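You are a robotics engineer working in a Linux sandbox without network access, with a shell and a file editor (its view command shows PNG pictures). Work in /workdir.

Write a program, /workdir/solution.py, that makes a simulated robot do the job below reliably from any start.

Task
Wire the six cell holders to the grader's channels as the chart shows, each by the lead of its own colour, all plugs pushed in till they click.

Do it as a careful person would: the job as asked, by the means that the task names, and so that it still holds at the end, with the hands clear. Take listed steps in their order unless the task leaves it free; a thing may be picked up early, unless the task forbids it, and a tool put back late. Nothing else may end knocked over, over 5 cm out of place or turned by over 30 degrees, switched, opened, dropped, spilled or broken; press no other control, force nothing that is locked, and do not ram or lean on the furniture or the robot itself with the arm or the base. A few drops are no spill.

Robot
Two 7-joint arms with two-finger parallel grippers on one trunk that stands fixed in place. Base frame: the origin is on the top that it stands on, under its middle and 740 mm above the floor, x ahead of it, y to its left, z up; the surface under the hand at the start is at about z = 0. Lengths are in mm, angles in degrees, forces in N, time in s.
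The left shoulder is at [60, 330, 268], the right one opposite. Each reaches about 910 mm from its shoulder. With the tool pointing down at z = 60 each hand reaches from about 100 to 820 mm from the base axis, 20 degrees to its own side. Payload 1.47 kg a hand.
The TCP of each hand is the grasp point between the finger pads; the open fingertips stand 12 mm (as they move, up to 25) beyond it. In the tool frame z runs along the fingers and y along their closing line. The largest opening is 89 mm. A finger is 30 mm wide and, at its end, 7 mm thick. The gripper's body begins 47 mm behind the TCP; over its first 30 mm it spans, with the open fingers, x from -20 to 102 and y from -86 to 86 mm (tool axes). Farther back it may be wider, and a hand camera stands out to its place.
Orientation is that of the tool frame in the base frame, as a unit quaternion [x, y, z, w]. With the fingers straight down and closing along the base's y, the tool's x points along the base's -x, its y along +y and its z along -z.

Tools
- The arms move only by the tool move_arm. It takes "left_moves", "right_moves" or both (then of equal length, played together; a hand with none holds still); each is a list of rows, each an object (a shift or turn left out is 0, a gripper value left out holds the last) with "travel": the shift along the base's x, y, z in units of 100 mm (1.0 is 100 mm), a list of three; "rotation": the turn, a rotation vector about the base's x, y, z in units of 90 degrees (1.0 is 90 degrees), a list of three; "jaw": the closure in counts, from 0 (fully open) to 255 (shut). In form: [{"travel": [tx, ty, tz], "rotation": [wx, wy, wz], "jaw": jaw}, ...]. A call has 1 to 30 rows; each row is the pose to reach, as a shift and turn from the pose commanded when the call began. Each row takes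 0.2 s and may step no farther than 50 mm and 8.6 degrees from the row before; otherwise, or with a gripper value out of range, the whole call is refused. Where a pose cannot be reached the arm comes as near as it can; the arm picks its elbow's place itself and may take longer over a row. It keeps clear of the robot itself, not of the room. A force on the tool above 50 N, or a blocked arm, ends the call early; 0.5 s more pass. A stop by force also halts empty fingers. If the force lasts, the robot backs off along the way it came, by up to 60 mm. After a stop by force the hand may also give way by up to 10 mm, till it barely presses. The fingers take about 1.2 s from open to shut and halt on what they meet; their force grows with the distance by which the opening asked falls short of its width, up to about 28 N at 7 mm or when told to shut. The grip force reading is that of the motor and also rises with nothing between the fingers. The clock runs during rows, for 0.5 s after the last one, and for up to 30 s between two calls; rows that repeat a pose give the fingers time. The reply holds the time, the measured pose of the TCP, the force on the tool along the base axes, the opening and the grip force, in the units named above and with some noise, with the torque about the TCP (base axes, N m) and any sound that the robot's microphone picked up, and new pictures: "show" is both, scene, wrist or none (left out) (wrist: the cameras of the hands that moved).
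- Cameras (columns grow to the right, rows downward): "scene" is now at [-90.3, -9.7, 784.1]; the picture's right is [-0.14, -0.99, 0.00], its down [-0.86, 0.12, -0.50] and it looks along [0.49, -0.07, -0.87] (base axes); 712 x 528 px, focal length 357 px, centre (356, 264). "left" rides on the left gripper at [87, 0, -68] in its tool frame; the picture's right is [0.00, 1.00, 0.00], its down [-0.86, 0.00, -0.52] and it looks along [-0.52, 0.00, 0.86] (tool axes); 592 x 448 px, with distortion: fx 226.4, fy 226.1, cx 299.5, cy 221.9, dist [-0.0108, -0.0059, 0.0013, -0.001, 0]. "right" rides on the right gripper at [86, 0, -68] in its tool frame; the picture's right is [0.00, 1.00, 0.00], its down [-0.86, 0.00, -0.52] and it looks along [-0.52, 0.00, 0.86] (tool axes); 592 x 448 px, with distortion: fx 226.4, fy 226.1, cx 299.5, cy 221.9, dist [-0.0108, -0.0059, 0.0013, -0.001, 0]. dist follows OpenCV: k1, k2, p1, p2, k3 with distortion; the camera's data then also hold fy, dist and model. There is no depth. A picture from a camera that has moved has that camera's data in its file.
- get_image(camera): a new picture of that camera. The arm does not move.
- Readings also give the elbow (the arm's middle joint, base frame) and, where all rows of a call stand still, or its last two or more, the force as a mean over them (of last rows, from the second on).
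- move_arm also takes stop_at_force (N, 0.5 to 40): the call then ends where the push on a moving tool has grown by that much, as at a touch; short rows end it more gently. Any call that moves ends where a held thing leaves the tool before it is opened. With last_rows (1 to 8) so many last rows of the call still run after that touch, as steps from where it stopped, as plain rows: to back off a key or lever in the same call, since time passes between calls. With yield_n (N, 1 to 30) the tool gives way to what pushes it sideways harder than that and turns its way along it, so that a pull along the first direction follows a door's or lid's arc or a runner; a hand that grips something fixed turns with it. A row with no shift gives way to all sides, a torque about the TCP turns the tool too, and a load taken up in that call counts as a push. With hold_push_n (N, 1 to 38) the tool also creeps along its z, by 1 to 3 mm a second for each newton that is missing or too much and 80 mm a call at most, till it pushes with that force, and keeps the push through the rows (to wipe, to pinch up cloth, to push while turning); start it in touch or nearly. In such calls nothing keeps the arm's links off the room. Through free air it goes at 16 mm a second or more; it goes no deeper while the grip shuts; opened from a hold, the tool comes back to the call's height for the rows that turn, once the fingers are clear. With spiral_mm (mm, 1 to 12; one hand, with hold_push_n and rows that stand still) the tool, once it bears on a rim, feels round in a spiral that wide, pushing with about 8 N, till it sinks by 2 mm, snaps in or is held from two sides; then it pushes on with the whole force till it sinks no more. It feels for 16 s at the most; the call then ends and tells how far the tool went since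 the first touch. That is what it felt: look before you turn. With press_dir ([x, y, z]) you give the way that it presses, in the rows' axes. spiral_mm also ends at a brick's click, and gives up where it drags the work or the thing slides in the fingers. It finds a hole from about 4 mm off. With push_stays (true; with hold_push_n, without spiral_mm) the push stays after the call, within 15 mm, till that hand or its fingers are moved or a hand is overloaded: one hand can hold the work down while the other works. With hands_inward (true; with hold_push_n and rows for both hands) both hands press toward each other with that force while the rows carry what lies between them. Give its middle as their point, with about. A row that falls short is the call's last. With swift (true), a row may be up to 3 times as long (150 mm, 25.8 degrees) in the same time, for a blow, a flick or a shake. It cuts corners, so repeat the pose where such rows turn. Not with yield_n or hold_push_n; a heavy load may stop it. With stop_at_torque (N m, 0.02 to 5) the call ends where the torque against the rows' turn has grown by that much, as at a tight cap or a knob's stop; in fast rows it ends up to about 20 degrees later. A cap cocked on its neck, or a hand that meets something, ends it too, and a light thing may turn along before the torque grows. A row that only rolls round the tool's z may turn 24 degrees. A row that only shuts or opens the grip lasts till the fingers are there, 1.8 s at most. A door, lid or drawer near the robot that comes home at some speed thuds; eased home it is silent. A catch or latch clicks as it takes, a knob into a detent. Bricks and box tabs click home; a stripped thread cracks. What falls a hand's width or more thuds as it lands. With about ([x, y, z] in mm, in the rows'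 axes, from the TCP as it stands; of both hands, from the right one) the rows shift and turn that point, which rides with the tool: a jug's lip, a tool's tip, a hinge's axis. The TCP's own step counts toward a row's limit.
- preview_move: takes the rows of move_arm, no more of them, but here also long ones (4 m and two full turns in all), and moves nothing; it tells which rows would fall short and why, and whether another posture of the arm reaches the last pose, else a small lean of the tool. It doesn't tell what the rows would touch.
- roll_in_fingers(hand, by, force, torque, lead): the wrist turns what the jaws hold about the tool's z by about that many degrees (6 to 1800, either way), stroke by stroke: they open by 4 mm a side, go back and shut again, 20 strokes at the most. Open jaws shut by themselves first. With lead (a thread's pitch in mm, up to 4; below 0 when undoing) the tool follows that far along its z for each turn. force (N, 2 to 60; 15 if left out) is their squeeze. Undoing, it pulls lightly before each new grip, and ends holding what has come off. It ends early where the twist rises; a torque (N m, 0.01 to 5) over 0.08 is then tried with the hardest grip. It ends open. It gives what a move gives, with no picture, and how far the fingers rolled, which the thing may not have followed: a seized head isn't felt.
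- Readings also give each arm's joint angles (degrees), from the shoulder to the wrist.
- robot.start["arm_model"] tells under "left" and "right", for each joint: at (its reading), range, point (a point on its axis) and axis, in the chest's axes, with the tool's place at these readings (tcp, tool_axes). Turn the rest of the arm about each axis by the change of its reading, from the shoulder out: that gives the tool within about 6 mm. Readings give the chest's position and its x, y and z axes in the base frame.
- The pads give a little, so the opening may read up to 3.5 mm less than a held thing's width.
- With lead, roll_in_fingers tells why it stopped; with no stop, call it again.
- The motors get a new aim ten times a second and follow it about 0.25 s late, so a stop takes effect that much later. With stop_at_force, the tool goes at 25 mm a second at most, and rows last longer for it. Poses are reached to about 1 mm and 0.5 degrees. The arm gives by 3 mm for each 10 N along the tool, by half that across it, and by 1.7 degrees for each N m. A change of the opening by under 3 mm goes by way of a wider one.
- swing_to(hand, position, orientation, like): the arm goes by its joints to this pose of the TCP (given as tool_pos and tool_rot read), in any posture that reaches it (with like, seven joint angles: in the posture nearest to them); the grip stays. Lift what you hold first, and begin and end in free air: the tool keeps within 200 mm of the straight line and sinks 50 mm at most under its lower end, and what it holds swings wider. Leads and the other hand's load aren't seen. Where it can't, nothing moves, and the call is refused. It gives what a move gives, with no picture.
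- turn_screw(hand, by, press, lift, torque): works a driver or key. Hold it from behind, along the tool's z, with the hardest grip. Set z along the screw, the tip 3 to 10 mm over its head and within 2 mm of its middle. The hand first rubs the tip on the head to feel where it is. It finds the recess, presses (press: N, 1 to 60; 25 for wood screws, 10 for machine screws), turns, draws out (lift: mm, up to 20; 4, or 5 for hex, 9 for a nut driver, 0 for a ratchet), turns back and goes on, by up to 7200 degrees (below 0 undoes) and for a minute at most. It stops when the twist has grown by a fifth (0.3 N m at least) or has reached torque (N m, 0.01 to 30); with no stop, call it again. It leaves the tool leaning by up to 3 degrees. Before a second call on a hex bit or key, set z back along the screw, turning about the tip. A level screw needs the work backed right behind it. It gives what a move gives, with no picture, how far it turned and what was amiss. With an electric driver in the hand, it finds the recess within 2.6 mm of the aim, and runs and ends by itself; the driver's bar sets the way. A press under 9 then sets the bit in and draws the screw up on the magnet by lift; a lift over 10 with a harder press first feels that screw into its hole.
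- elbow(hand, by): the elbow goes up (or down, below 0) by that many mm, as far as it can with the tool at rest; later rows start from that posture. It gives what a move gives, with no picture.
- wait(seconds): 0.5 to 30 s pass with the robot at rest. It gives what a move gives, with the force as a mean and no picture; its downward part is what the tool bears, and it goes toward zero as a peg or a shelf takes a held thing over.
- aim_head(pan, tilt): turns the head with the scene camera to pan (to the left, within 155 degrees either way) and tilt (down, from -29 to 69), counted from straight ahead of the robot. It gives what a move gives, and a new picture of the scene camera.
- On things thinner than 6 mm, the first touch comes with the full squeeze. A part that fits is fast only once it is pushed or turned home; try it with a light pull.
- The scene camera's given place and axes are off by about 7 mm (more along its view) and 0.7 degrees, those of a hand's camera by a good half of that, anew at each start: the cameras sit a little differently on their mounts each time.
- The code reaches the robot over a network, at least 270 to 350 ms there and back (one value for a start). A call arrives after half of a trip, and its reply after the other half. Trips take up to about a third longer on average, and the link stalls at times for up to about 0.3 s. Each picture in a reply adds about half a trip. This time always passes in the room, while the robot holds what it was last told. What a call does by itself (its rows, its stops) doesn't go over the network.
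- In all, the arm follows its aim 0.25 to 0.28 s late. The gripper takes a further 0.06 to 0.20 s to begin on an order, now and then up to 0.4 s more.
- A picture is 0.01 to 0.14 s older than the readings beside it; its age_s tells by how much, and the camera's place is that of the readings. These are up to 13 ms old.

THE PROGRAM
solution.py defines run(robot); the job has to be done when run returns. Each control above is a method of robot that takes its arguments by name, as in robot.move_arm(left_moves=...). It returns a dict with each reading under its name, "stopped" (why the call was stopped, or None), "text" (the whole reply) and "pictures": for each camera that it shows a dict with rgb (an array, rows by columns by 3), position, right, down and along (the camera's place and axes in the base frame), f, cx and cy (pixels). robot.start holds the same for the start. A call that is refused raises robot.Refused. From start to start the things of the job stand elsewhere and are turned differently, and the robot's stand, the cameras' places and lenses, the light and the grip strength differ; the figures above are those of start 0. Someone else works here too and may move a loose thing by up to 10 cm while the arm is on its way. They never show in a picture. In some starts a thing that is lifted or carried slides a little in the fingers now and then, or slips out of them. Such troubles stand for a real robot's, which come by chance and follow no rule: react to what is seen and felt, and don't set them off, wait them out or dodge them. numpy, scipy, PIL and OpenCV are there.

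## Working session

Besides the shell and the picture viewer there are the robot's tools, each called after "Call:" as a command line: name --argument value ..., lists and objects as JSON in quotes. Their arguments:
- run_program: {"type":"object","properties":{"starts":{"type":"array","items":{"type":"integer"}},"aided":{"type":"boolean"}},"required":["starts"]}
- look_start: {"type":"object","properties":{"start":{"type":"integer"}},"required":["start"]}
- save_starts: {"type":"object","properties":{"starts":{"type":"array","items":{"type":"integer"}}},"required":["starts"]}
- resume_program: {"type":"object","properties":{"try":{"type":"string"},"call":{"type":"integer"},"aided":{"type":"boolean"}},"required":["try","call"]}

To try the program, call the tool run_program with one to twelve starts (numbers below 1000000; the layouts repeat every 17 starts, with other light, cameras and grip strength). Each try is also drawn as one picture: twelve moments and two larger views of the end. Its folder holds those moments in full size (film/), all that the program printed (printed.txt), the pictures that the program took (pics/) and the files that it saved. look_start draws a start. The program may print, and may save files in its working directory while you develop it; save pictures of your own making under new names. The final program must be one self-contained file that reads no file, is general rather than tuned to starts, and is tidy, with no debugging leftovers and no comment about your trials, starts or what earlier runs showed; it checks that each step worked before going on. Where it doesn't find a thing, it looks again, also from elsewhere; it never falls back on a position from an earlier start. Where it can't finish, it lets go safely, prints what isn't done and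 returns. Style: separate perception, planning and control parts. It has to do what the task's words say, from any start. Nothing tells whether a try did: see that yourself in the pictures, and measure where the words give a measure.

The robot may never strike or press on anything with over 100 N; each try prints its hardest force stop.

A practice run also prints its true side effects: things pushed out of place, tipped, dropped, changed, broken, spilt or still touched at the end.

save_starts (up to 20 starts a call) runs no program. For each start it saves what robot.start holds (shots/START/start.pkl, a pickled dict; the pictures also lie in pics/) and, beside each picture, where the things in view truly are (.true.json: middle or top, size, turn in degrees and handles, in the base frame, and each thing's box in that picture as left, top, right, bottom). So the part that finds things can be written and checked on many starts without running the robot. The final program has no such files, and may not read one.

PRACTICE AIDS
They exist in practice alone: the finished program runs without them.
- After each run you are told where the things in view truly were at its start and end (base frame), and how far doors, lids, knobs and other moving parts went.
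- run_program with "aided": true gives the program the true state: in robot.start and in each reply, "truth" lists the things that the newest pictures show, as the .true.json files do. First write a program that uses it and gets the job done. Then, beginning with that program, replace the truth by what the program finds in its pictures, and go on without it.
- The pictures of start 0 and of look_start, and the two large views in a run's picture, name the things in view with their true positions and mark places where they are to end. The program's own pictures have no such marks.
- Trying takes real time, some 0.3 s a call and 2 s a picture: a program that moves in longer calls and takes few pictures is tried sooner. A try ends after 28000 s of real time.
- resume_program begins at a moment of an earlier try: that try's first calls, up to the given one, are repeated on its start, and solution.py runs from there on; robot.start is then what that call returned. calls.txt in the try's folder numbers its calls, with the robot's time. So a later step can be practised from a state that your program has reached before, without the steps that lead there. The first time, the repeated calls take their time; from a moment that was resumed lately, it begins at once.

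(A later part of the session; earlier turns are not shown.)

Call:
run_program --starts '[58,76,78,80,82,84,86,88,89,90,92,96]' --aided true

```text
start 58: the program ran to its end; ended at 1101 s after 354 calls; force stops 0; side effects: none; picture: runs/026_start58/film.png
truly, at the start (base frame, mm): red lead middle [279.0, 9.0, 3.0]; red plug middle [246.0, -134.0, 7.0], turned 79.0 degrees; red plug middle [286.0, -139.0, 7.0], turned 52.0 degrees; white lead middle [309.0, -394.0, 4.0]; white plug middle [239.0, -261.0, 7.0], turned 21.0 degrees; white plug middle [274.0, -250.0, 7.0], turned 2.0 degrees; blue lead middle [127.0, 30.0, 3.0]; blue plug middle [162.0, -116.0, 7.0], turned 112.0 degrees; blue plug middle [200.0, -102.0, 7.0], turned 79.0 degrees; yellow lead middle [329.0, -357.0, 4.0]; yellow plug middle [317.0, -215.0, 7.0], turned -72.0 degrees; yellow plug middle [358.0, -205.0, 7.0], turned 111.0 degrees; green lead middle [299.0, 109.0, 3.0]; green plug middle [299.0, -41.0, 7.0], turned 117.0 degrees; green plug middle [338.0, -36.0, 7.0], turned 68.0 degrees; purple lead middle [192.0, -354.0, 3.0]
truly, at the end (base frame, mm): red lead middle [329.0, 48.0, 22.0]; red plug middle [380.0, -90.0, 36.0], turned 71.0 degrees; red plug middle [380.0, 163.0, 37.0], turned 47.0 degrees; white lead middle [303.0, -71.0, 23.0]; white plug middle [380.0, 93.0, 37.0], turned -173.0 degrees; white plug middle [380.0, -48.0, 37.0], turned -160.0 degrees; blue lead middle [289.0, -42.0, 15.0]; blue plug middle [380.0, 25.0, 37.0], turned 5.0 degrees; blue plug middle [380.0, -176.0, 37.0], turned 30.0 degrees; yellow lead middle [277.0, -198.0, 14.0]; yellow plug middle [380.0, -134.0, 36.0], turned -21.0 degrees; yellow plug middle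 [380.0, -334.0, 36.0], turned 92.0 degrees; green lead middle [285.0, -319.0, 14.0]; green plug middle [380.0, -220.0, 36.0], turned 82.0 degrees; green plug middle [381.0, -404.0, 36.0], turned 90.0 degrees; purple lead middle [246.0, -376.0, 22.0]
All six leads are plugged in as the chart shows.
real 2141 cpu 134 calls 354 clock 1100.6

start 76: the program ran to its end; ended at 1189 s after 381 calls; force stops 0; side effects: none; picture: runs/026_start76/film.png
truly, at the start (base frame, mm): red lead middle [401.0, 100.0, 3.0]; red plug middle [352.0, -37.0, 7.0], turned 68.0 degrees; red plug middle [389.0, -50.0, 7.0], turned 68.0 degrees; white lead middle [302.0, -301.0, 3.0]; white plug middle [284.0, -152.0, 7.0], turned 164.0 degrees; white plug middle [324.0, -154.0, 7.0], turned -71.0 degrees; blue lead middle [299.0, 105.0, 3.0]; blue plug middle [254.0, -38.0, 7.0], turned 73.0 degrees; blue plug middle [293.0, -44.0, 7.0], turned 88.0 degrees; yellow lead middle [348.0, -267.0, 4.0]; yellow plug middle [355.0, -120.0, 7.0], turned 146.0 degrees; yellow plug middle [394.0, -123.0, 7.0], turned 151.0 degrees; green lead middle [357.0, 276.0, 3.0]; green plug middle [301.0, 145.0, 7.0], turned -96.0 degrees; green plug middle [350.0, 118.0, 7.0], turned -52.0 degrees; purple lead middle [263.0, -346.0, 4.0]
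truly, at the end (base frame, mm): red lead middle [394.0, 101.0, 29.0]; red plug middle [430.0, 11.0, 36.0], turned 84.0 degrees; red plug middle [431.0, 263.0, 36.0], turned 69.0 degrees; white lead middle [330.0, 62.0, 19.0]; white plug middle [430.0, 53.0, 36.0], turned 73.0 degrees; white plug middle [430.0, 193.0, 36.0], turned -35.0 degrees; blue lead middle [292.0, 22.0, 16.0]; blue plug middle [431.0, -77.0, 37.0], turned 18.0 degrees; blue plug middle [430.0, 125.0, 37.0], turned 90.0 degrees; yellow lead middle [300.0, -157.0, 11.0]; yellow plug middle [430.0, -34.0, 36.0], turned 141.0 degrees; yellow plug middle [430.0, -235.0, 37.0], turned 167.0 degrees; green lead middle [328.0, -143.0, 18.0]; green plug middle [430.0, -304.0, 36.0], turned 9.0 degrees; green plug middle [430.0, -119.0, 36.0], turned 22.0 degrees; purple lead middle [313.0, -273.0, 14.0]
All six leads are plugged in as the chart shows.
real 2168 cpu 160 calls 381 clock 1188.6

start 78: the program ran to its end; ended at 888 s after 295 calls; force stops 0; side effects: none; picture: runs/026_start78/film.png
truly, at the start (base frame, mm): red lead middle [372.0, 156.0, 3.0]; red plug middle [335.0, 10.0, 7.0], turned 88.0 degrees; red plug middle [375.0, 6.0, 7.0], turned 69.0 degrees; white lead middle [162.0, -125.0, 3.0]; white plug middle [237.0, 5.0, 7.0], turned 74.0 degrees; white plug middle [268.0, -20.0, 7.0], turned 20.0 degrees; blue lead middle [195.0, 272.0, 3.0]; blue plug middle [190.0, 122.0, 7.0], turned 97.0 degrees; blue plug middle [230.0, 126.0, 7.0], turned 64.0 degrees; yellow lead middle [390.0, -248.0, 3.0]; yellow plug middle [369.0, -103.0, 7.0], turned 107.0 degrees; yellow plug middle [409.0, -97.0, 7.0], turned 74.0 degrees; green lead middle [331.0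, 230.0, 3.0]; green plug middle [275.0, 91.0, 7.0], turned 86.0 degrees; green plug middle [314.0, 81.0, 7.0], turned 59.0 degrees; purple lead middle [242.0, -286.0, 3.0]
truly, at the end (base frame, mm): red lead middle [367.0, 193.0, 19.0]; red plug middle [430.0, 59.0, 37.0], turned 33.0 degrees; red plug middle [431.0, 313.0, 36.0], turned 23.0 degrees; white lead middle [312.0, 186.0, 16.0]; white plug middle [430.0, 104.0, 36.0], turned 84.0 degrees; white plug middle [431.0, 244.0, 36.0], turned 151.0 degrees; blue lead middle [292.0, 70.0, 16.0]; blue plug middle [430.0, -26.0, 37.0], turned -1.0 degrees; blue plug middle [430.0, 175.0, 37.0], turned -7.0 degrees; yellow lead middle [297.0, -108.0, 13.0]; yellow plug middle [430.0, 16.0, 36.0], turned -172.0 degrees; yellow plug middle [431.0, -185.0, 36.0], turned 97.0 degrees; green lead middle [290.0, -159.0, 17.0]; green plug middle [430.0, -254.0, 37.0], turned -42.0 degrees; green plug middle [430.0, -70.0, 36.0], turned 9.0 degrees; purple lead middle [341.0, -250.0, 19.0]
All six leads are plugged in as the chart shows.
real 1540 cpu 118 calls 295 clock 887.3

start 80: the program ran to its end; ended at 1613 s after 542 calls; force stops 1, the hardest at 50 N; side effects: none; picture: runs/026_start80/film.png
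truly, at the start (base frame, mm): red lead middle [308.0, 82.0, 3.0]; red plug middle [309.0, -68.0, 7.0], turned 119.0 degrees; red plug middle [348.0, -62.0, 7.0], turned 31.0 degrees; white lead middle [307.0, -331.0, 3.0]; white plug middle [281.0, -184.0, 7.0], turned 9.0 degrees; white plug middle [320.0, -182.0, 7.0], turned 9.0 degrees; blue lead middle [126.0, 142.0, 3.0]; blue plug middle [166.0, -2.0, 7.0], turned 115.0 degrees; blue plug middle [203.0, 14.0, 7.0], turned 81.0 degrees; yellow lead middle [350.0, -295.0, 3.0]; yellow plug middle [360.0, -148.0, 7.0], turned 159.0 degrees; yellow plug middle [398.0, -153.0, 7.0], turned 103.0 degrees; green lead middle [317.0, 167.0, 3.0]; green plug middle [284.0, 21.0, 7.0], turned -95.0 degrees; green plug middle [324.0, 17.0, 7.0], turned -97.0 degrees; purple lead middle [182.0, -248.0, 3.0]
truly, at the end (base frame, mm): red lead middle [357.0, 85.0, 18.0]; red plug middle [431.0, 263.0, 36.0], turned 143.0 degrees; red plug middle [431.0, 9.0, 35.0], turned 134.0 degrees; white lead middle [352.0, 30.0, 22.0]; white plug middle [431.0, 194.0, 36.0], turned -60.0 degrees; white plug middle [431.0, 52.0, 36.0], turned 43.0 degrees; blue lead middle [309.0, 26.0, 20.0]; blue plug middle [431.0, 125.0, 36.0], turned -10.0 degrees; blue plug middle [431.0, -77.0, 36.0], turned 96.0 degrees; yellow lead middle [342.0, -175.0, 24.0]; yellow plug middle [430.0, -34.0, 37.0], turned 90.0 degrees; yellow plug middle [430.0, -235.0, 37.0], turned 148.0 degrees; green lead middle [366.0, -118.0, 28.0]; green plug middle [431.0, -304.0, 36.0], turned 132.0 degrees; green plug middle [431.0, -120.0, 36.0], turned 134.0 degrees; purple lead middle [321.0, -282.0, 14.0]
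All six leads are plugged in as the chart shows.
real 2810 cpu 162 calls 542 clock 1612.8

start 82: the program ran to its end; ended at 1420 s after 437 calls; force stops 0; side effects: none; picture: runs/026_start82/film.png
truly, at the start (base frame, mm): red lead middle [346.0, 171.0, 3.0]; red plug middle [315.0, 31.0, 7.0], turned 80.0 degrees; red plug middle [354.0, 19.0, 7.0], turned 72.0 degrees; white lead middle [296.0, -237.0, 3.0]; white plug middle [220.0, -108.0, 7.0], turned 136.0 degrees; white plug middle [257.0, -92.0, 7.0], turned 78.0 degrees; blue lead middle [89.0, 45.0, 3.0]; blue plug middle [137.0, -97.0, 7.0], turned 117.0 degrees; blue plug middle [173.0, -80.0, 7.0], turned 84.0 degrees; yellow lead middle [345.0, -338.0, 4.0]; yellow plug middle [311.0, -197.0, 7.0], turned -65.0 degrees; yellow plug middle [349.0, -186.0, 7.0], turned 81.0 degrees; green lead middle [360.0, 50.0, 3.0]; green plug middle [329.0, -96.0, 7.0], turned 99.0 degrees; green plug middle [369.0, -99.0, 7.0], turned 56.0 degrees; purple lead middle [193.0, -342.0, 3.0]
truly, at the end (base frame, mm): red lead middle [249.0, 76.0, 17.0]; red plug middle [380.0, -40.0, 37.0], turned 24.0 degrees; red plug middle [381.0, 213.0, 36.0], turned -113.0 degrees; white lead middle [245.0, 65.0, 17.0]; white plug middle [380.0, 2.0, 36.0], turned 169.0 degrees; white plug middle [381.0, 144.0, 36.0], turned 164.0 degrees; blue lead middle [257.0, -25.0, 16.0]; blue plug middle [380.0, 75.0, 37.0], turned -11.0 degrees; blue plug middle [381.0, -126.0, 36.0], turned 32.0 degrees; yellow lead middle [245.0, -162.0, 14.0]; yellow plug middle [380.0, -84.0, 37.0], turned 156.0 degrees; yellow plug middle [380.0, -285.0, 37.0], turned 152.0 degrees; green lead middle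 [259.0, -255.0, 13.0]; green plug middle [380.0, -170.0, 37.0], turned 67.0 degrees; green plug middle [380.0, -354.0, 36.0], turned 31.0 degrees; purple lead middle [267.0, -330.0, 21.0]
All six leads are plugged in as the chart shows.
real 2486 cpu 193 calls 437 clock 1420.1

start 84: the program ran to its end; ended at 1090 s after 324 calls; force stops 0; side effects: none; picture: runs/026_start84/film.png
truly, at the start (base frame, mm): red lead middle [368.0, 226.0, 4.0]; red plug middle [377.0, 74.0, 7.0], turned -83.0 degrees; red plug middle [416.0, 88.0, 7.0], turned -62.0 degrees; white lead middle [309.0, -236.0, 3.0]; white plug middle [281.0, -89.0, 7.0], turned 115.0 degrees; white plug middle [321.0, -87.0, 7.0], turned 61.0 degrees; blue lead middle [280.0, 87.0, 3.0]; blue plug middle [197.0, -38.0, 7.0], turned 58.0 degrees; blue plug middle [233.0, -55.0, 7.0], turned -153.0 degrees; yellow lead middle [385.0, -248.0, 3.0]; yellow plug middle [371.0, -99.0, 7.0], turned 87.0 degrees; yellow plug middle [411.0, -101.0, 7.0], turned 43.0 degrees; green lead middle [352.0, 151.0, 4.0]; green plug middle [297.0, 13.0, 7.0], turned -26.0 degrees; green plug middle [333.0, 2.0, 7.0], turned 18.0 degrees; purple lead middle [225.0, -311.0, 3.0]
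truly, at the end (base frame, mm): red lead middle [304.0, 159.0, 23.0]; red plug middle [430.0, 10.0, 36.0], turned 49.0 degrees; red plug middle [430.0, 263.0, 37.0], turned -90.0 degrees; white lead middle [295.0, 125.0, 21.0]; white plug middle [430.0, 53.0, 36.0], turned -175.0 degrees; white plug middle [430.0, 194.0, 37.0], turned -161.0 degrees; blue lead middle [344.0, 52.0, 23.0]; blue plug middle [430.0, -76.0, 37.0], turned 11.0 degrees; blue plug middle [430.0, 125.0, 37.0], turned 29.0 degrees; yellow lead middle [319.0, -153.0, 14.0]; yellow plug middle [431.0, -34.0, 36.0], turned 129.0 degrees; yellow plug middle [430.0, -235.0, 38.0], turned 153.0 degrees; green lead middle [292.0, -193.0, 16.0]; green plug middle [430.0, -304.0, 37.0], turned -6.0 degrees; green plug middle [431.0, -120.0, 36.0], turned 6.0 degrees; purple lead middle [342.0, -296.0, 15.0]
All six leads are plugged in as the chart shows.
real 1975 cpu 174 calls 324 clock 1089.7

start 86: the program ran to its end; ended at 1100 s after 332 calls; force stops 0; side effects: none; picture: runs/026_start86/film.png
truly, at the start (base frame, mm): red lead middle [355.0, 51.0, 3.0]; red plug middle [332.0, -97.0, 7.0], turned 103.0 degrees; red plug middle [372.0, -97.0, 7.0], turned -133.0 degrees; white lead middle [281.0, -336.0, 3.0]; white plug middle [287.0, -185.0, 7.0], turned 0.0 degrees; white plug middle [324.0, -195.0, 7.0], turned -21.0 degrees; blue lead middle [260.0, 49.0, 3.0]; blue plug middle [180.0, -77.0, 7.0], turned -179.0 degrees; blue plug middle [215.0, -96.0, 7.0], turned 51.0 degrees; yellow lead middle [349.0, -365.0, 3.0]; yellow plug middle [364.0, -216.0, 7.0], turned 76.0 degrees; yellow plug middle [402.0, -225.0, 7.0], turned 31.0 degrees; green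 lead middle [269.0, 141.0, 4.0]; green plug middle [300.0, 4.0, 7.0], turned -71.0 degrees; green plug middle [345.0, 5.0, 7.0], turned -58.0 degrees; purple lead middle [240.0, -419.0, 3.0]
truly, at the end (base frame, mm): red lead middle [352.0, 98.0, 21.0]; red plug middle [430.0, -40.0, 37.0], turned 38.0 degrees; red plug middle [431.0, 213.0, 37.0], turned 28.0 degrees; white lead middle [312.0, 101.0, 17.0]; white plug middle [430.0, 3.0, 36.0], turned -132.0 degrees; white plug middle [430.0, 144.0, 37.0], turned -157.0 degrees; blue lead middle [350.0, 8.0, 25.0]; blue plug middle [431.0, -126.0, 36.0], turned 45.0 degrees; blue plug middle [431.0, 75.0, 37.0], turned 24.0 degrees; yellow lead middle [341.0, -251.0, 18.0]; yellow plug middle [431.0, -84.0, 37.0], turned -146.0 degrees; yellow plug middle [430.0, -285.0, 37.0], turned 120.0 degrees; green lead middle [306.0, -273.0, 16.0]; green plug middle [430.0, -170.0, 36.0], turned 120.0 degrees; green plug middle [431.0, -354.0, 36.0], turned 71.0 degrees; purple lead middle [307.0, -316.0, 20.0]
All six leads are plugged in as the chart shows.
real 1987 cpu 143 calls 332 clock 1099.8

start 88: the program ran to its end; ended at 980 s after 309 calls; force stops 0; side effects: none; picture: runs/026_start88/film.png
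truly, at the start (base frame, mm): red lead middle [404.0, 106.0, 3.0]; red plug middle [370.0, -25.0, 7.0], turned 40.0 degrees; red plug middle [404.0, -46.0, 7.0], turned 77.0 degrees; white lead middle [307.0, -230.0, 3.0]; white plug middle [282.0, -83.0, 7.0], turned 114.0 degrees; white plug middle [322.0, -81.0, 7.0], turned 60.0 degrees; blue lead middle [110.0, 77.0, 3.0]; blue plug middle [180.0, -55.0, 7.0], turned 127.0 degrees; blue plug middle [213.0, -32.0, 7.0], turned 94.0 degrees; yellow lead middle [393.0, -288.0, 3.0]; yellow plug middle [362.0, -141.0, 7.0], turned 94.0 degrees; yellow plug middle [402.0, -138.0, 7.0], turned 49.0 degrees; green lead middle [258.0, 158.0, 3.0]; green plug middle [271.0, 9.0, 7.0], turned 116.0 degrees; green plug middle [310.0, 18.0, 7.0], turned 73.0 degrees; purple lead middle [200.0, -283.0, 3.0]
truly, at the end (base frame, mm): red lead middle [367.0, 136.0, 18.0]; red plug middle [430.0, 10.0, 36.0], turned 1.0 degrees; red plug middle [431.0, 263.0, 36.0], turned 103.0 degrees; white lead middle [309.0, 136.0, 15.0]; white plug middle [431.0, 53.0, 36.0], turned 90.0 degrees; white plug middle [430.0, 194.0, 37.0], turned -164.0 degrees; blue lead middle [317.0, 40.0, 18.0]; blue plug middle [431.0, 125.0, 37.0], turned -5.0 degrees; blue plug middle [431.0, -76.0, 36.0], turned -89.0 degrees; yellow lead middle [344.0, -178.0, 35.0]; yellow plug middle [430.0, -35.0, 36.0], turned 83.0 degrees; yellow plug middle [430.0, -235.0, 36.0], turned 101.0 degrees; green lead middle [331.0, -236.0, 14.0]; green plug middle [430.0, -120.0, 36.0], turned 28.0 degrees; green plug middle [431.0, -304.0, 36.0], turned -174.0 degrees; purple lead middle [307.0, -264.0, 32.0]
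All six leads are plugged in as the chart shows.
real 1724 cpu 150 calls 309 clock 980.0

start 89: the program ran to its end; ended at 2036 s after 607 calls; force stops 0; side effects: none; picture: runs/026_start89/film.png
truly, at the start (base frame, mm): red lead middle [323.0, -13.0, 3.0]; red plug middle [260.0, -149.0, 7.0], turned 66.0 degrees; red plug middle [299.0, -155.0, 7.0], turned 89.0 degrees; white lead middle [267.0, -410.0, 8.0]; white plug middle [244.0, -255.0, 7.0], turned -6.0 degrees; white plug middle [288.0, -270.0, 7.0], turned -79.0 degrees; blue lead middle [174.0, 17.0, 3.0]; blue plug middle [121.0, -123.0, 7.0], turned 72.0 degrees; blue plug middle [159.0, -133.0, 7.0], turned 162.0 degrees; yellow lead middle [311.0, -402.0, 12.0]; yellow plug middle [328.0, -257.0, 7.0], turned 173.0 degrees; yellow plug middle [367.0, -263.0, 7.0], turned 167.0 degrees; green lead middle [181.0, 63.0, 5.0]; green plug middle [259.0, -60.0, 7.0], turned -51.0 degrees; green plug middle [293.0, -39.0, 7.0], turned 130.0 degrees; purple lead middle [251.0, -331.0, 5.0]
truly, at the end (base frame, mm): red lead middle [263.0, 33.0, 32.0]; red plug middle [381.0, -91.0, 36.0], turned -42.0 degrees; red plug middle [380.0, 163.0, 37.0], turned 161.0 degrees; white lead middle [328.0, -80.0, 31.0]; white plug middle [381.0, 94.0, 36.0], turned -77.0 degrees; white plug middle [381.0, -48.0, 36.0], turned 33.0 degrees; blue lead middle [280.0, -33.0, 24.0]; blue plug middle [380.0, 25.0, 37.0], turned 32.0 degrees; blue plug middle [380.0, -176.0, 37.0], turned -3.0 degrees; yellow lead middle [294.0, -222.0, 26.0]; yellow plug middle [381.0, -134.0, 35.0], turned -5.0 degrees; yellow plug middle [381.0, -335.0, 36.0], turned 89.0 degrees; green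 lead middle [260.0, -309.0, 11.0]; green plug middle [381.0, -220.0, 36.0], turned -160.0 degrees; green plug middle [381.0, -404.0, 36.0], turned -148.0 degrees; purple lead middle [316.0, -406.0, 17.0]
All six leads are plugged in as the chart shows.
real 3671 cpu 258 calls 607 clock 2036.3

start 90: the program ran to its end; ended at 1418 s after 463 calls; force stops 0; side effects: none; picture: runs/026_start90/film.png
truly, at the start (base frame, mm): red lead middle [373.0, 94.0, 6.0]; red plug middle [375.0, -42.0, 7.0], turned -140.0 degrees; red plug middle [414.0, -48.0, 7.0], turned 58.0 degrees; white lead middle [250.0, -196.0, 4.0]; white plug middle [224.0, -50.0, 7.0], turned 74.0 degrees; white plug middle [264.0, -49.0, 7.0], turned 101.0 degrees; blue lead middle [284.0, 166.0, 3.0]; blue plug middle [195.0, 45.0, 7.0], turned -14.0 degrees; blue plug middle [230.0, 26.0, 7.0], turned -62.0 degrees; yellow lead middle [343.0, -340.0, 3.0]; yellow plug middle [351.0, -190.0, 7.0], turned 78.0 degrees; yellow plug middle [391.0, -198.0, 7.0], turned 34.0 degrees; green lead middle [348.0, 215.0, 3.0]; green plug middle [304.0, 73.0, 7.0], turned -132.0 degrees; green plug middle [343.0, 66.0, 7.0], turned 60.0 degrees; purple lead middle [203.0, -339.0, 3.0]
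truly, at the end (base frame, mm): red lead middle [380.0, 157.0, 24.0]; red plug middle [430.0, 11.0, 36.0], turned -81.0 degrees; red plug middle [430.0, 262.0, 37.0], turned 74.0 degrees; white lead middle [333.0, 157.0, 16.0]; white plug middle [431.0, 52.0, 36.0], turned -38.0 degrees; white plug middle [431.0, 194.0, 36.0], turned 90.0 degrees; blue lead middle [347.0, 53.0, 21.0]; blue plug middle [431.0, -77.0, 36.0], turned -56.0 degrees; blue plug middle [431.0, 125.0, 36.0], turned 61.0 degrees; yellow lead middle [370.0, -190.0, 19.0]; yellow plug middle [430.0, -235.0, 37.0], turned -146.0 degrees; yellow plug middle [431.0, -34.0, 36.0], turned -116.0 degrees; green lead middle [319.0, -210.0, 17.0]; green plug middle [431.0, -120.0, 36.0], turned 175.0 degrees; green plug middle [431.0, -304.0, 36.0], turned 173.0 degrees; purple lead middle [294.0, -268.0, 15.0]
All six leads are plugged in as the chart shows.
real 2412 cpu 211 calls 463 clock 1417.9

start 92: the program ran to its end; ended at 1474 s after 436 calls; force stops 0; side effects: none; picture: runs/026_start92/film.png
truly, at the start (base frame, mm): red lead middle [279.0, 9.0, 3.0]; red plug middle [246.0, -134.0, 7.0], turned 79.0 degrees; red plug middle [286.0, -139.0, 7.0], turned 52.0 degrees; white lead middle [309.0, -394.0, 4.0]; white plug middle [239.0, -261.0, 7.0], turned 21.0 degrees; white plug middle [274.0, -250.0, 7.0], turned 2.0 degrees; blue lead middle [127.0, 30.0, 3.0]; blue plug middle [162.0, -116.0, 7.0], turned 113.0 degrees; blue plug middle [200.0, -102.0, 7.0], turned 79.0 degrees; yellow lead middle [329.0, -357.0, 4.0]; yellow plug middle [317.0, -214.0, 7.0], turned -72.0 degrees; yellow plug middle [358.0, -205.0, 7.0], turned 111.0 degrees;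 green lead middle [299.0, 109.0, 3.0]; green plug middle [299.0, -41.0, 7.0], turned 117.0 degrees; green plug middle [338.0, -36.0, 7.0], turned 68.0 degrees; purple lead middle [192.0, -354.0, 3.0]
truly, at the end (base frame, mm): red lead middle [254.0, 37.0, 12.0]; red plug middle [380.0, -90.0, 36.0], turned 31.0 degrees; red plug middle [380.0, 163.0, 37.0], turned 52.0 degrees; white lead middle [293.0, -47.0, 27.0]; white plug middle [380.0, -47.0, 37.0], turned -173.0 degrees; white plug middle [380.0, 94.0, 37.0], turned -26.0 degrees; blue lead middle [290.0, -42.0, 16.0]; blue plug middle [380.0, 25.0, 37.0], turned -28.0 degrees; blue plug middle [381.0, -176.0, 36.0], turned -24.0 degrees; yellow lead middle [300.0, -204.0, 33.0]; yellow plug middle [381.0, -134.0, 36.0], turned 57.0 degrees; yellow plug middle [380.0, -334.0, 36.0], turned 83.0 degrees; green lead middle [281.0, -254.0, 24.0]; green plug middle [380.0, -219.0, 36.0], turned -83.0 degrees; green plug middle [380.0, -403.0, 36.0], turned -79.0 degrees; purple lead middle [245.0, -354.0, 33.0]
All six leads are plugged in as the chart shows.
real 2572 cpu 164 calls 436 clock 1473.7

start 96: the program ran to its end; ended at 1096 s after 347 calls; force stops 0; side effects: none; picture: runs/026_start96/film.png
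truly, at the start (base frame, mm): red lead middle [318.0, 42.0, 3.0]; red plug middle [372.0, -98.0, 7.0], turned 125.0 degrees; red plug middle [407.0, -78.0, 7.0], turned -15.0 degrees; white lead middle [300.0, -273.0, 3.0]; white plug middle [272.0, -124.0, 7.0], turned 107.0 degrees; white plug middle [312.0, -127.0, 7.0], turned 84.0 degrees; blue lead middle [182.0, 161.0, 3.0]; blue plug middle [170.0, 12.0, 7.0], turned 87.0 degrees; blue plug middle [210.0, 14.0, 7.0], turned 87.0 degrees; yellow lead middle [395.0, -368.0, 3.0]; yellow plug middle [352.0, -225.0, 7.0], turned 98.0 degrees; yellow plug middle [391.0, -219.0, 7.0], turned 54.0 degrees; green lead middle [256.0, 207.0, 3.0]; green plug middle [295.0, 62.0, 7.0], turned -67.0 degrees; green plug middle [333.0, 78.0, 7.0], turned 117.0 degrees; purple lead middle [210.0, -371.0, 3.0]
truly, at the end (base frame, mm): red lead middle [335.0, 86.0, 17.0]; red plug middle [431.0, 213.0, 36.0], turned 41.0 degrees; red plug middle [430.0, -41.0, 37.0], turned 64.0 degrees; white lead middle [310.0, 78.0, 16.0]; white plug middle [430.0, 144.0, 36.0], turned -62.0 degrees; white plug middle [430.0, 3.0, 36.0], turned 110.0 degrees; blue lead middle [291.0, -20.0, 16.0]; blue plug middle [431.0, -126.0, 36.0], turned 99.0 degrees; blue plug middle [431.0, 75.0, 36.0], turned 68.0 degrees; yellow lead middle [331.0, -242.0, 14.0]; yellow plug middle [431.0, -84.0, 36.0], turned -135.0 degrees; yellow plug middle [431.0, -285.0, 36.0], turned -115.0 degrees; green lead middle [294.0, -260.0, 12.0]; green plug middle [431.0, -354.0, 36.0], turned 16.0 degrees; green plug middle [431.0, -170.0, 36.0], turned 112.0 degrees; purple lead middle [375.0, -359.0, 19.0]
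All six leads are plugged in as the chart shows.
real 2108 cpu 133 calls 347 clock 1096.0
```

```bash
cd /workdir; python tmp/rounds.py 026 | cut -c1-260
```

```text
== 026_start58
  19 P yel(318,-215,78) l>5 @23 g13.1 (0.25,1.0) OK swing
  42 P yel(360,-204,96) r>9 @46 roll19 h2 g14.4 (-3.0,-1.0) OK
  65 P gre(299,-41,-84) r>7 @68 h2 g13.3 (0.5,1.0) OK
  87 P gre(342,-37,-96) r>10 @90 roll12 INDIRECT g13.9 lay aside [260.6 -30.2 28.4] *
  103 P gre(281,-34,-108) r>10 @106 dip10 z10 INDIRECT g13.0 lay aside [310.7 -40.2 27.7]
  122 P gre(306,-36,114) r>10 @125 z15 h4 g16.9 (3.0,3.0) OK
  142 P red(244,-136,-78) r>4 @145 sw30 slid[1,1,0] g12.8 (-0.75,1.0) OK
  165 P red(248,-216,-90) r>0 @168 h2 g13.1 (0.0,2.0) OK
  224 P whi(274,-249,111) r>3 @228 b0.56/0.74 sw55 slid[-1,0,0] g12.8 (-1.25,2.0) OK
  246 P whi(214,-248,129) l>1 @250 z9 g13.0 (1.0,1.0) OK
  268 P pur(176,-205,105) l>8 @271 g13.2 haul [205.4 85.1 551.6] note snag at [178.5 -211.1 196.4] (-0.75,0.0) OK
  297 P pur(381,-262,0) r>8 g12.8 <pop> note unplugged 0.62 ['pop'] haul [265.4 -514.9 552. ] (1.0,2.0) OK
  323 P pur(230,-502,-51) r>11 @327 g13.2 (-0.25,-2.0) OK swing END [0, 1, 2, 3, 4, 5, 6, 7, 8, 9, 10, 11] failed 
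== 026_start76
  19 P whi(283,-152,90) l>3 @23 g12.7 (-2.25,2.0) OK swing
  42 P whi(327,-152,108) l>1 @45 roll-19 pull0 g14.1 (-5.5,2.0) sits badly lay aside [234.5 118.4 34.6]
  128 P pur(227,-176,108) l>8 @131 g13.1 (-1.75,-1.0) OK swing
  151 P pur(198,-211,105) l>11 @154 INDIRECT g12.8 lay aside [287.7 -194.9 25.5] swing
  169 P pur(292,-194,0) r>11 @173 g12.8 (0.0,1.0) OK swing
  191 P yel(353,-120,84) l>5 @195 g13.5 (-1.5,0.0) OK swing
  255 P gre(295,144,-81) r>10 @258 roll-7 h5 INDIRECT down[1,1,-2] g13.0 lay aside [207.1 65.2 30. ]
  293 P blu(253,-38,-99) r>6 @296 sw10 slid[0,-1,0] g13.4 (-2.75,-2.0) OK
  316 P blu(292,-44,57) l>2 @320 !!the plug is no longer there
  321 P blu(292,-45,57) l>2 @324 !!the plug is no longer there
  325 P blu(430,-77,0) r>6 down[-2,-1,0] g12.8 <pop> note unplugged 0.76 ['pop'] haul [194.3 5.2 552. ] * pull0 (-2.75,-4.0) OK
  352 P blu(172,-6,129) l>2 @356 g13.0 (-2.25,2.0) OK gap10:-1.75/1.0/0.96 END [0, 1, 2, 3, 4, 5, 6, 7, 8, 9, 10, 11] failed 
== 026_start78
  64 P red(335,10,-96) r>4 @68 down[-2,0,0] g13.0 (-2.25,0.0) OK swing
  128 P yel(410,-98,99) r>9 @132 roll19 h1 g14.5 (-2.75,-1.0) OK
  152 P pur(263,-139,90) l>8 @156 g12.7 (-1.75,0.0) OK swing
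  175 P pur(215,-136,75) r>11 @179 h1 g12.5 (-0.25,-1.0) OK
  219 P gre(274,88,-84) l>10 @223 sw10 slid[0,-1,0] g13.1 (0.5,0.0) OK
  264 P blu(235,130,-81) l>2 @268 b0.77/0.64 sw20 slid[2,0,0] g13.2 (-0.25,0.0) OK END [0, 1, 2, 3, 4, 5, 6, 7, 8, 9, 10, 11] failed 
== 026_start80
  61 P pur(200,-100,90) l>8 @64 g13.3 (-1.75,0.0) OK swing
  108 P red(352,-56,-75) r>4 @111 b0.77/0.6 roll12 h5 g13.9 (-3.75,0.0) OK swing
  128 P red(317,-46,-84) l>0 @132 sw5 h4 slid[2,0,-1] g12.8 (1.25,-1.0) OK swing
  153 P gre(323,19,-93) r>7 @157 h2 * down[0,0,-2] g13.2 (-1.75,-1.0) OK
  174 P gre(278,16,-63) r>10 @178 h1 * g13.1 (0.75,11.0) OK
  196 P blu(203,14,-66) r>6 @199 down[0,1,-2] g13.0 (-1.5,0.0) OK
  237 P yel(253,-110,-135) r>5 @241 dip-15 z10 b0.25/-0.79 !!the plug is no longer there swing
  248 P yel(350,-96,-30) l>5 @252 b0.74/0.39 sw25 h12 !!cables lie about the plug
  253 D yel(212,-149,54) l>164 @256 h0 g3.3 <thud>
  273 P yel(219,-31,63) l>5 @276 dip10 z10 h5 g13.9 * pull0 * pull0 * pull0 * pull0 * pull0 * pull1 (-6.0,-8.0) * pull0 <<stopped in row 3 (left hand): the force on the tool passed its limit at 50 N (the >> pull0 NOCLICK [2.8 2. 0.3] (1.5,15.0) NOCLICK [5.6 7.
  325 P yel(312,-92,156) r>9 @329 z9 sw60 h3 slid[0,0,0] g13.5 * pull3 * pull3 * pull3 * pull3 * pull3 * pull0 !!the plug slipped out
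  355 D yel(296,-96,-32) l>156 @358 h0 g3.1
  375 P yel(212,-54,120) l>5 @378 g13.2 haul [314.3 184.9 552.2] (-1.5,0.0) OK
  403 P yel(292,35,-90) l>9 @406 dip20 z18 h1 g13.2 (0.0,16.0) OK pressed 0 0.0 12.7 [0.9 -0.3 -0.4] ['thud'] pressed 1 0.0 12.9 [1.5 -0.3 -0.2] ['thud'] pressed 2 0.0 13.1 [1.5 0.1 -0.5] ['thud'] pressed 3 0.0 12.9 [1. -0. 0.5] ['thud'] pressed 4 0.0 13.1 [1.
== 026_start82
  42 P red(352,20,-108) l>0 @46 roll-19 h4 * down[0,0,-4] !!something is under the fingers
  52 D red(315,128,-19) l>132 @55 h0 g2.7 swing
  156 P gre(381,-169,0) r>7 g13.0 <pop> note unplugged 0.85 ['pop'] haul [264.4 -84.8 552. ] (-1.5,2.0) OK
  180 P gre(218,-105,51) r>10 @184 g12.4 (0.25,0.0) OK swing
  246 D yel(327,-272,90) r>76 @251 h0 g3.5
  271 P yel(248,-100,165) l>5 @275 g13.3 haul [124.4 -45. 553.7] (0.25,7.0) OK swing
  301 P yel(138,-33,-150) l>9 @304 g13.4 (0.25,0.0) OK swing
  325 D pur(210,-330,103) l>140 @328 h0 g3.8 !!the lead is caught
  349 P pur(153,-201,111) l>8 @352 roll22 h10 g14.6 haul [124.4 -45. 548.1] note snag at [147.3 -54.9 561. ] (-4.5,-2.0) sits badly lay aside [260.3 -149. 35. ] swing
  406 P pur(137,-132,87) r>11 @409 sw35 slid[-1,-1,-1] g13.2 (1.25,-2.0) OK swing gap1:-1.75/1.0/0.78 END [0, 1, 2, 3, 4, 5, 6, 7, 8, 9, 10, 11] failed 
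== 026_start84
  40 P red(420,85,-96) l>0 @44 roll-25 h6 g1.6 !!the fingers did not close on the plug alone
  52 D red(404,196,-50) l>116 @55 h0 g3.0
  137 P pur(209,-163,105) l>8 @140 g12.6 (-1.25,-1.0) OK swing
  158 P pur(171,-171,102) r>11 @162 g13.0 (-0.5,0.0) OK swing
  203 P yel(412,-101,87) r>9 @207 roll19 h1 g14.1 (-4.0,3.0) OK
  224 P gre(333,2,-90) r>7 @227 g12.7 haul [275.4 -254.8 552.2] (0.25,0.0) OK
  274 P blu(263,-23,-69) r>6 @277 sw60 slid[0,0,-1] g13.3 (-0.75,1.0) OK
  295 P blu(230,-79,-138) r>2 @298 g13.0 (0.0,1.0) OK END [0, 1, 2, 3, 4, 5, 6, 7, 8, 9, 10, 11] failed 
== 026_start86
  39 P gre(346,6,-66) r>10 @43 sw30 * * slid[28,0,1] !!the cables do not give way
  52 D gre(259,50,27) l>116 @56 h0 g3.2
  75 P gre(280,-91,9) r>10 @79 z10 g13.4 (-0.5,10.0) OK
  98 P whi(288,-184,87) l>3 @102 g13.3 (-2.25,2.0) OK swing
  120 P whi(330,-188,108) l>1 @123 sw20 slid[1,0,0] g13.4 (-1.75,1.0) OK
  250 P yel(409,-220,105) r>9 @253 roll19 g14.3 (-3.0,0.0) OK swing
  272 P pur(275,-170,87) r>8 @275 g12.9 haul [315.4 -464.4 552.1] (0.25,-4.0) OK
  302 P pur(255,-452,-93) r>11 @307 g13.1 (-2.25,2.0) OK END [0, 1, 2, 3, 4, 5, 6, 7, 8, 9, 10, 11] failed 
== 026_start88
  61 P red(370,-26,-120) r>4 @65 g13.3 (-1.0,1.0) OK swing
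  84 P red(404,-47,-123) l>0 @88 roll-19 g14.7 (-0.25,16.0) OK
  150 P gre(271,8,-78) r>7 @153 down[1,0,-2] g13.2 (-0.5,0.0) OK
  170 P gre(315,16,-99) r>10 @173 INDIRECT g13.1 lay aside [318.9 20.5 25.6]
  189 P gre(316,18,132) r>10 @192 g17.3 (2.5,10.0) OK
  211 P pur(243,-141,81) l>8 @215 b0.57/0.63 sw45 slid[0,0,-1] g13.2 (-2.0,-2.0) OK swing
  259 P blu(226,-18,-42) l>6 @263 sw45 slid[0,0,-2] g13.1 (-1.5,-4.0) OK
  281 P blu(189,-8,-6) l>2 @284 g13.2 (-1.25,0.0) OK gap8:-1.75/1.0/0.88 gap10:-2.0/1.0/0.91 END [0, 1, 2, 3, 4, 5, 6, 7, 8, 9, 10, 11] failed 
== 026_start89
  42 P whi(242,-254,75) l>1 @46 g12.9 (-1.25,3.0) OK swing
  66 P gre(293,-40,-51) r>7 @70 b0.72/0.68 h18 !!cables lie about the plug
  71 P gre(259,-60,-48) r>7 @74 g13.3 haul [245.4 -15.1 552.8] (-0.5,0.0) OK
  120 P pur(192,-186,96) r>8 @123 g13.0 haul [245.4 -15.1 552.4] (1.25,0.0) OK swing
  148 P pur(228,-132,117) r>11 @151 sw35 h19 !!cables lie about the plug
  152 P pur(381,-262,0) r>8 g13.1 <pop> note unplugged 0.73 ['pop'] haul [245.3 -455.1 552. ] (1.25,2.0) OK
  178 D pur(213,-169,8) l>76 @182 h0 g2.9 *
  199 P pur(255,-221,-30) r>11 @204 z9 g13.0 (-0.5,8.0) OK
  222 P yel(323,-62,-144) r>5 @225 sw45 slid[1,0,1] g13.3 (2.0,-6.0) OK
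  246 P yel(334,-75,171) r>9 @250 dip40 z18 b0.54/0.23 sw46 h7 INDIRECT swing !!the right arm cannot get there swing
  260 P yel(334,-75,171) l>9 @264 dip40 z18 b0.64/0.24 sw46 h7 INDIRECT slid[0,0,-1] g3.7 !!the fingers did not close on the plug alone swing
  276 P yel(382,-134,0) r>5 g13.0 <pop> note unplugged 0.84 ['pop'] haul [225.3 -215.1 552. ] (-1.25,0.0) OK
  301 D yel(226,-179,48) l>156 @305 h0 g3.3 * pull3 * pull4 !!the lead is caught *
  321 D yel(175,-180,90) l>196 @324 h0 g2.9
  341 P yel(288,-77,48) r>9 @345 z14 h4 g13.6 (-4.25,3.0) OK
  386 P red(297,-154,-111) r>0 @389 b0.43/0.6 sw25 h46 !!cables lie about the plug
  390 D red(306,-28,-66) r>140 @393 h0 g3.0 * pull2 * pull4 * pull5 !!the lead is caught
  410 P red(296,-154,-105) r>0 @413 b0.43/0.6 sw5 h46 !!cables lie about the plug
  414 P red(382,-90,0) r>4 g13.0 <pop> note unplugged 0.7 ['pop'] haul [245.4 -15.1 552. ] (-4.75,-4.0) OK
  439 P red(213,-28,108) l>0 @443 g13.1 (-0.75,1.0) OK swing
  480 P blu(121,-123,-99) r>2 @483 g13.2 (0.5,2.0) OK pressed 1 0.0 13.2 [-0.3 -0.3 -0.1] [] pressed 3 0.0 12.7 [0.5 -0.3 -0.6] [] pressed 4 0.0 13.5 [0.6 -0. 0. ] [] pressed 5 0.0 12.7 [1.1 -0.1 0.8] [] pressed 7 0.0 12.9 [0.5 -0.4 -1.2] [] pressed 8 0.0 12.6
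== 026_start90
  39 P gre(344,66,-108) r>10 @42 INDIRECT g13.1 lay aside [329.8 70.4 26. ]
  55 P gre(337,67,-90) r>10 @58 INDIRECT g13.2 lay aside [330. 70.2 26.2] swing
  74 P gre(340,70,-90) r>10 @77 dip10 z10 INDIRECT g16.7 lay aside [310.2 30. 25.7]
  90 P gre(312,30,-84) r>10 @93 dip10 z10 g13.0 (0.5,6.0) OK
  133 P whi(282,-53,87) l>1 @136 sw60 h15 !!cables lie about the plug swing
  138 D whi(330,6,-131) l>76 @142 h0 g3.0 * pull2 * pull4 * pull4 * pull3 * pull4 * pull3 * pull4 * pull3 !!the lead is caught
  171 D whi(218,-148,89) l>124 @174 h0 g3.2 * pull4 !!the lead is caught
  189 P whi(288,-66,81) l>1 @192 roll7 h17 g17.9 (0.25,-8.0) OK
  332 P pur(218,-190,78) l>8 @336 g13.0 (-1.75,-1.0) OK swing
  356 P pur(257,-195,75) r>11 @360 sw50 slid[0,1,1] g5.6 !!the fingers did not close on the plug alone
  370 P pur(274,-239,69) r>11 @373 b0.56/0.67 sw60 h20 !!cables lie about the plug
  374 D pur(247,-301,51) r>68 @377 h0 g3.5 swing
  398 P pur(339,-334,51) r>11 @401 g13.1 (0.75,-1.0) OK pressed 3 0.0 13.0 [3.5 -0.4 -1.8] [] pressed 7 0.0 13.1 [0.5 -0.7 0. ] [] pressed 10 0.0 12.8 [0.1 -0.8 -0.9] [] END [0, 1, 2, 3, 4, 5, 6, 7, 8, 9, 10, 11] failed 
== 026_start92
  20 P yel(317,-215,78) l>5 @24 g12.8 (-0.5,1.0) OK swing
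  44 P yel(360,-204,96) r>9 @48 roll19 h2 g14.4 (-1.25,-1.0) OK
  66 P gre(299,-41,-84) r>7 @69 h2 g13.3 (0.25,1.0) OK
  86 P gre(342,-36,-96) r>10 @89 roll12 INDIRECT g13.6 lay aside [260.5 -29.9 28.3] *
  103 P gre(263,-37,-87) r>10 @106 dip10 z10 g13.0 (3.0,13.0) OK
  125 P red(242,-141,-81) r>4 @128 sw35 h2 slid[0,1,0] g13.3 (-0.25,1.0) OK
  146 P red(227,-216,-90) r>0 @149 sw10 slid[0,1,0] g13.2 (-1.0,3.0) OK
  211 P whi(273,-247,108) r>3 @215 b0.52/0.62 sw60 h12 !!cables lie about the plug
  221 P whi(237,-261,102) r>3 @224 sw5 slid[0,0,1] g13.1 haul [245.2 -134.7 550.4] (0.25,3.0) OK
  250 P whi(306,-341,15) r>1 @253 b0.54/0.52 sw25 h30 !!cables lie about the plug
  254 P whi(306,-341,15) r>1 @257 b0.51/0.57 sw20 h27 !!cables lie about the plug
  258 D whi(250,-357,9) r>60 @261 h12 !!the cable does not lie free there
  262 P whi(381,-47,0) r>3 g13.2 <pop> note unplugged 1.21 ['pop'] haul [245.2 -134.7 552. ] (-0.25,5.0) OK swing
  291 P whi(381,-47,0) r>3 g13.0 <pop> note unplugged 0.77 ['pop'] haul [245.2 -134.7 552. ] (-0.75,6.0) OK
  316 P whi(251,-324,-12) r>1 @319 h4 g13.4 (-0.25,1.0) OK
  339 P pur(178,-205,105) l>8 swing @344 h2 swing !!the left arm cannot get there
  352 D pur(228,-410,97) r>212 @356 h0 g3.6
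  377 P pur(323,-524,3) r>8 @381 g13.1 haul [265.4 -514.7 553. ] (-0.25,1.0) OK
  406 P pur(236,-501,-81) r>11 @410 g13.1 (-1.25,0.0) OK END [0, 1, 2, 3, 4, 5, 6, 7, 8, 9, 10, 11] failed 
== 026_start96
  19 P gre(331,78,-66) r>7 @22 h1 down[2,1,1] g12.7 (0.5,1.0) OK
  38 P gre(291,60,-42) r>10 @42 sw30 h1 slid[-1,0,0] g12.7 (-0.25,0.0) OK
  63 P whi(310,-126,84) l>3 swing @68 dip-10 z9 g13.1 (-4.75,9.0) NOCLICK [2.8 -1.1 2.2] (2.5,0.0) NOCLICK [2.5 -1.6 6.5] lay aside [360.4 111.7 30.3] * swing
  118 P whi(274,-128,75) l>1 @121 h1 g13.1 (-2.0,0.0) OK
  200 P blu(249,43,-48) r>2 @203 h3 * down[0,1,-2] g13.1 (2.25,-8.0) NOCLICK [-3.9 -0.6 -2.4] (-0.5,-13.0) OK swing
  272 P pur(258,-229,75) r>8 @275 b0.66/0.6 sw35 down[2,0,0] slid[0,0,0] g13.3 (2.0,-1.0) OK
  294 D pur(235,-396,150) r>196 @297 h0 g2.3
  316 P pur(290,-245,105) r>11 @319 g13.2 (3.0,-4.0) OK END [0, 1, 2, 3, 4, 5, 6, 7, 8, 9, 10, 11] failed 
```

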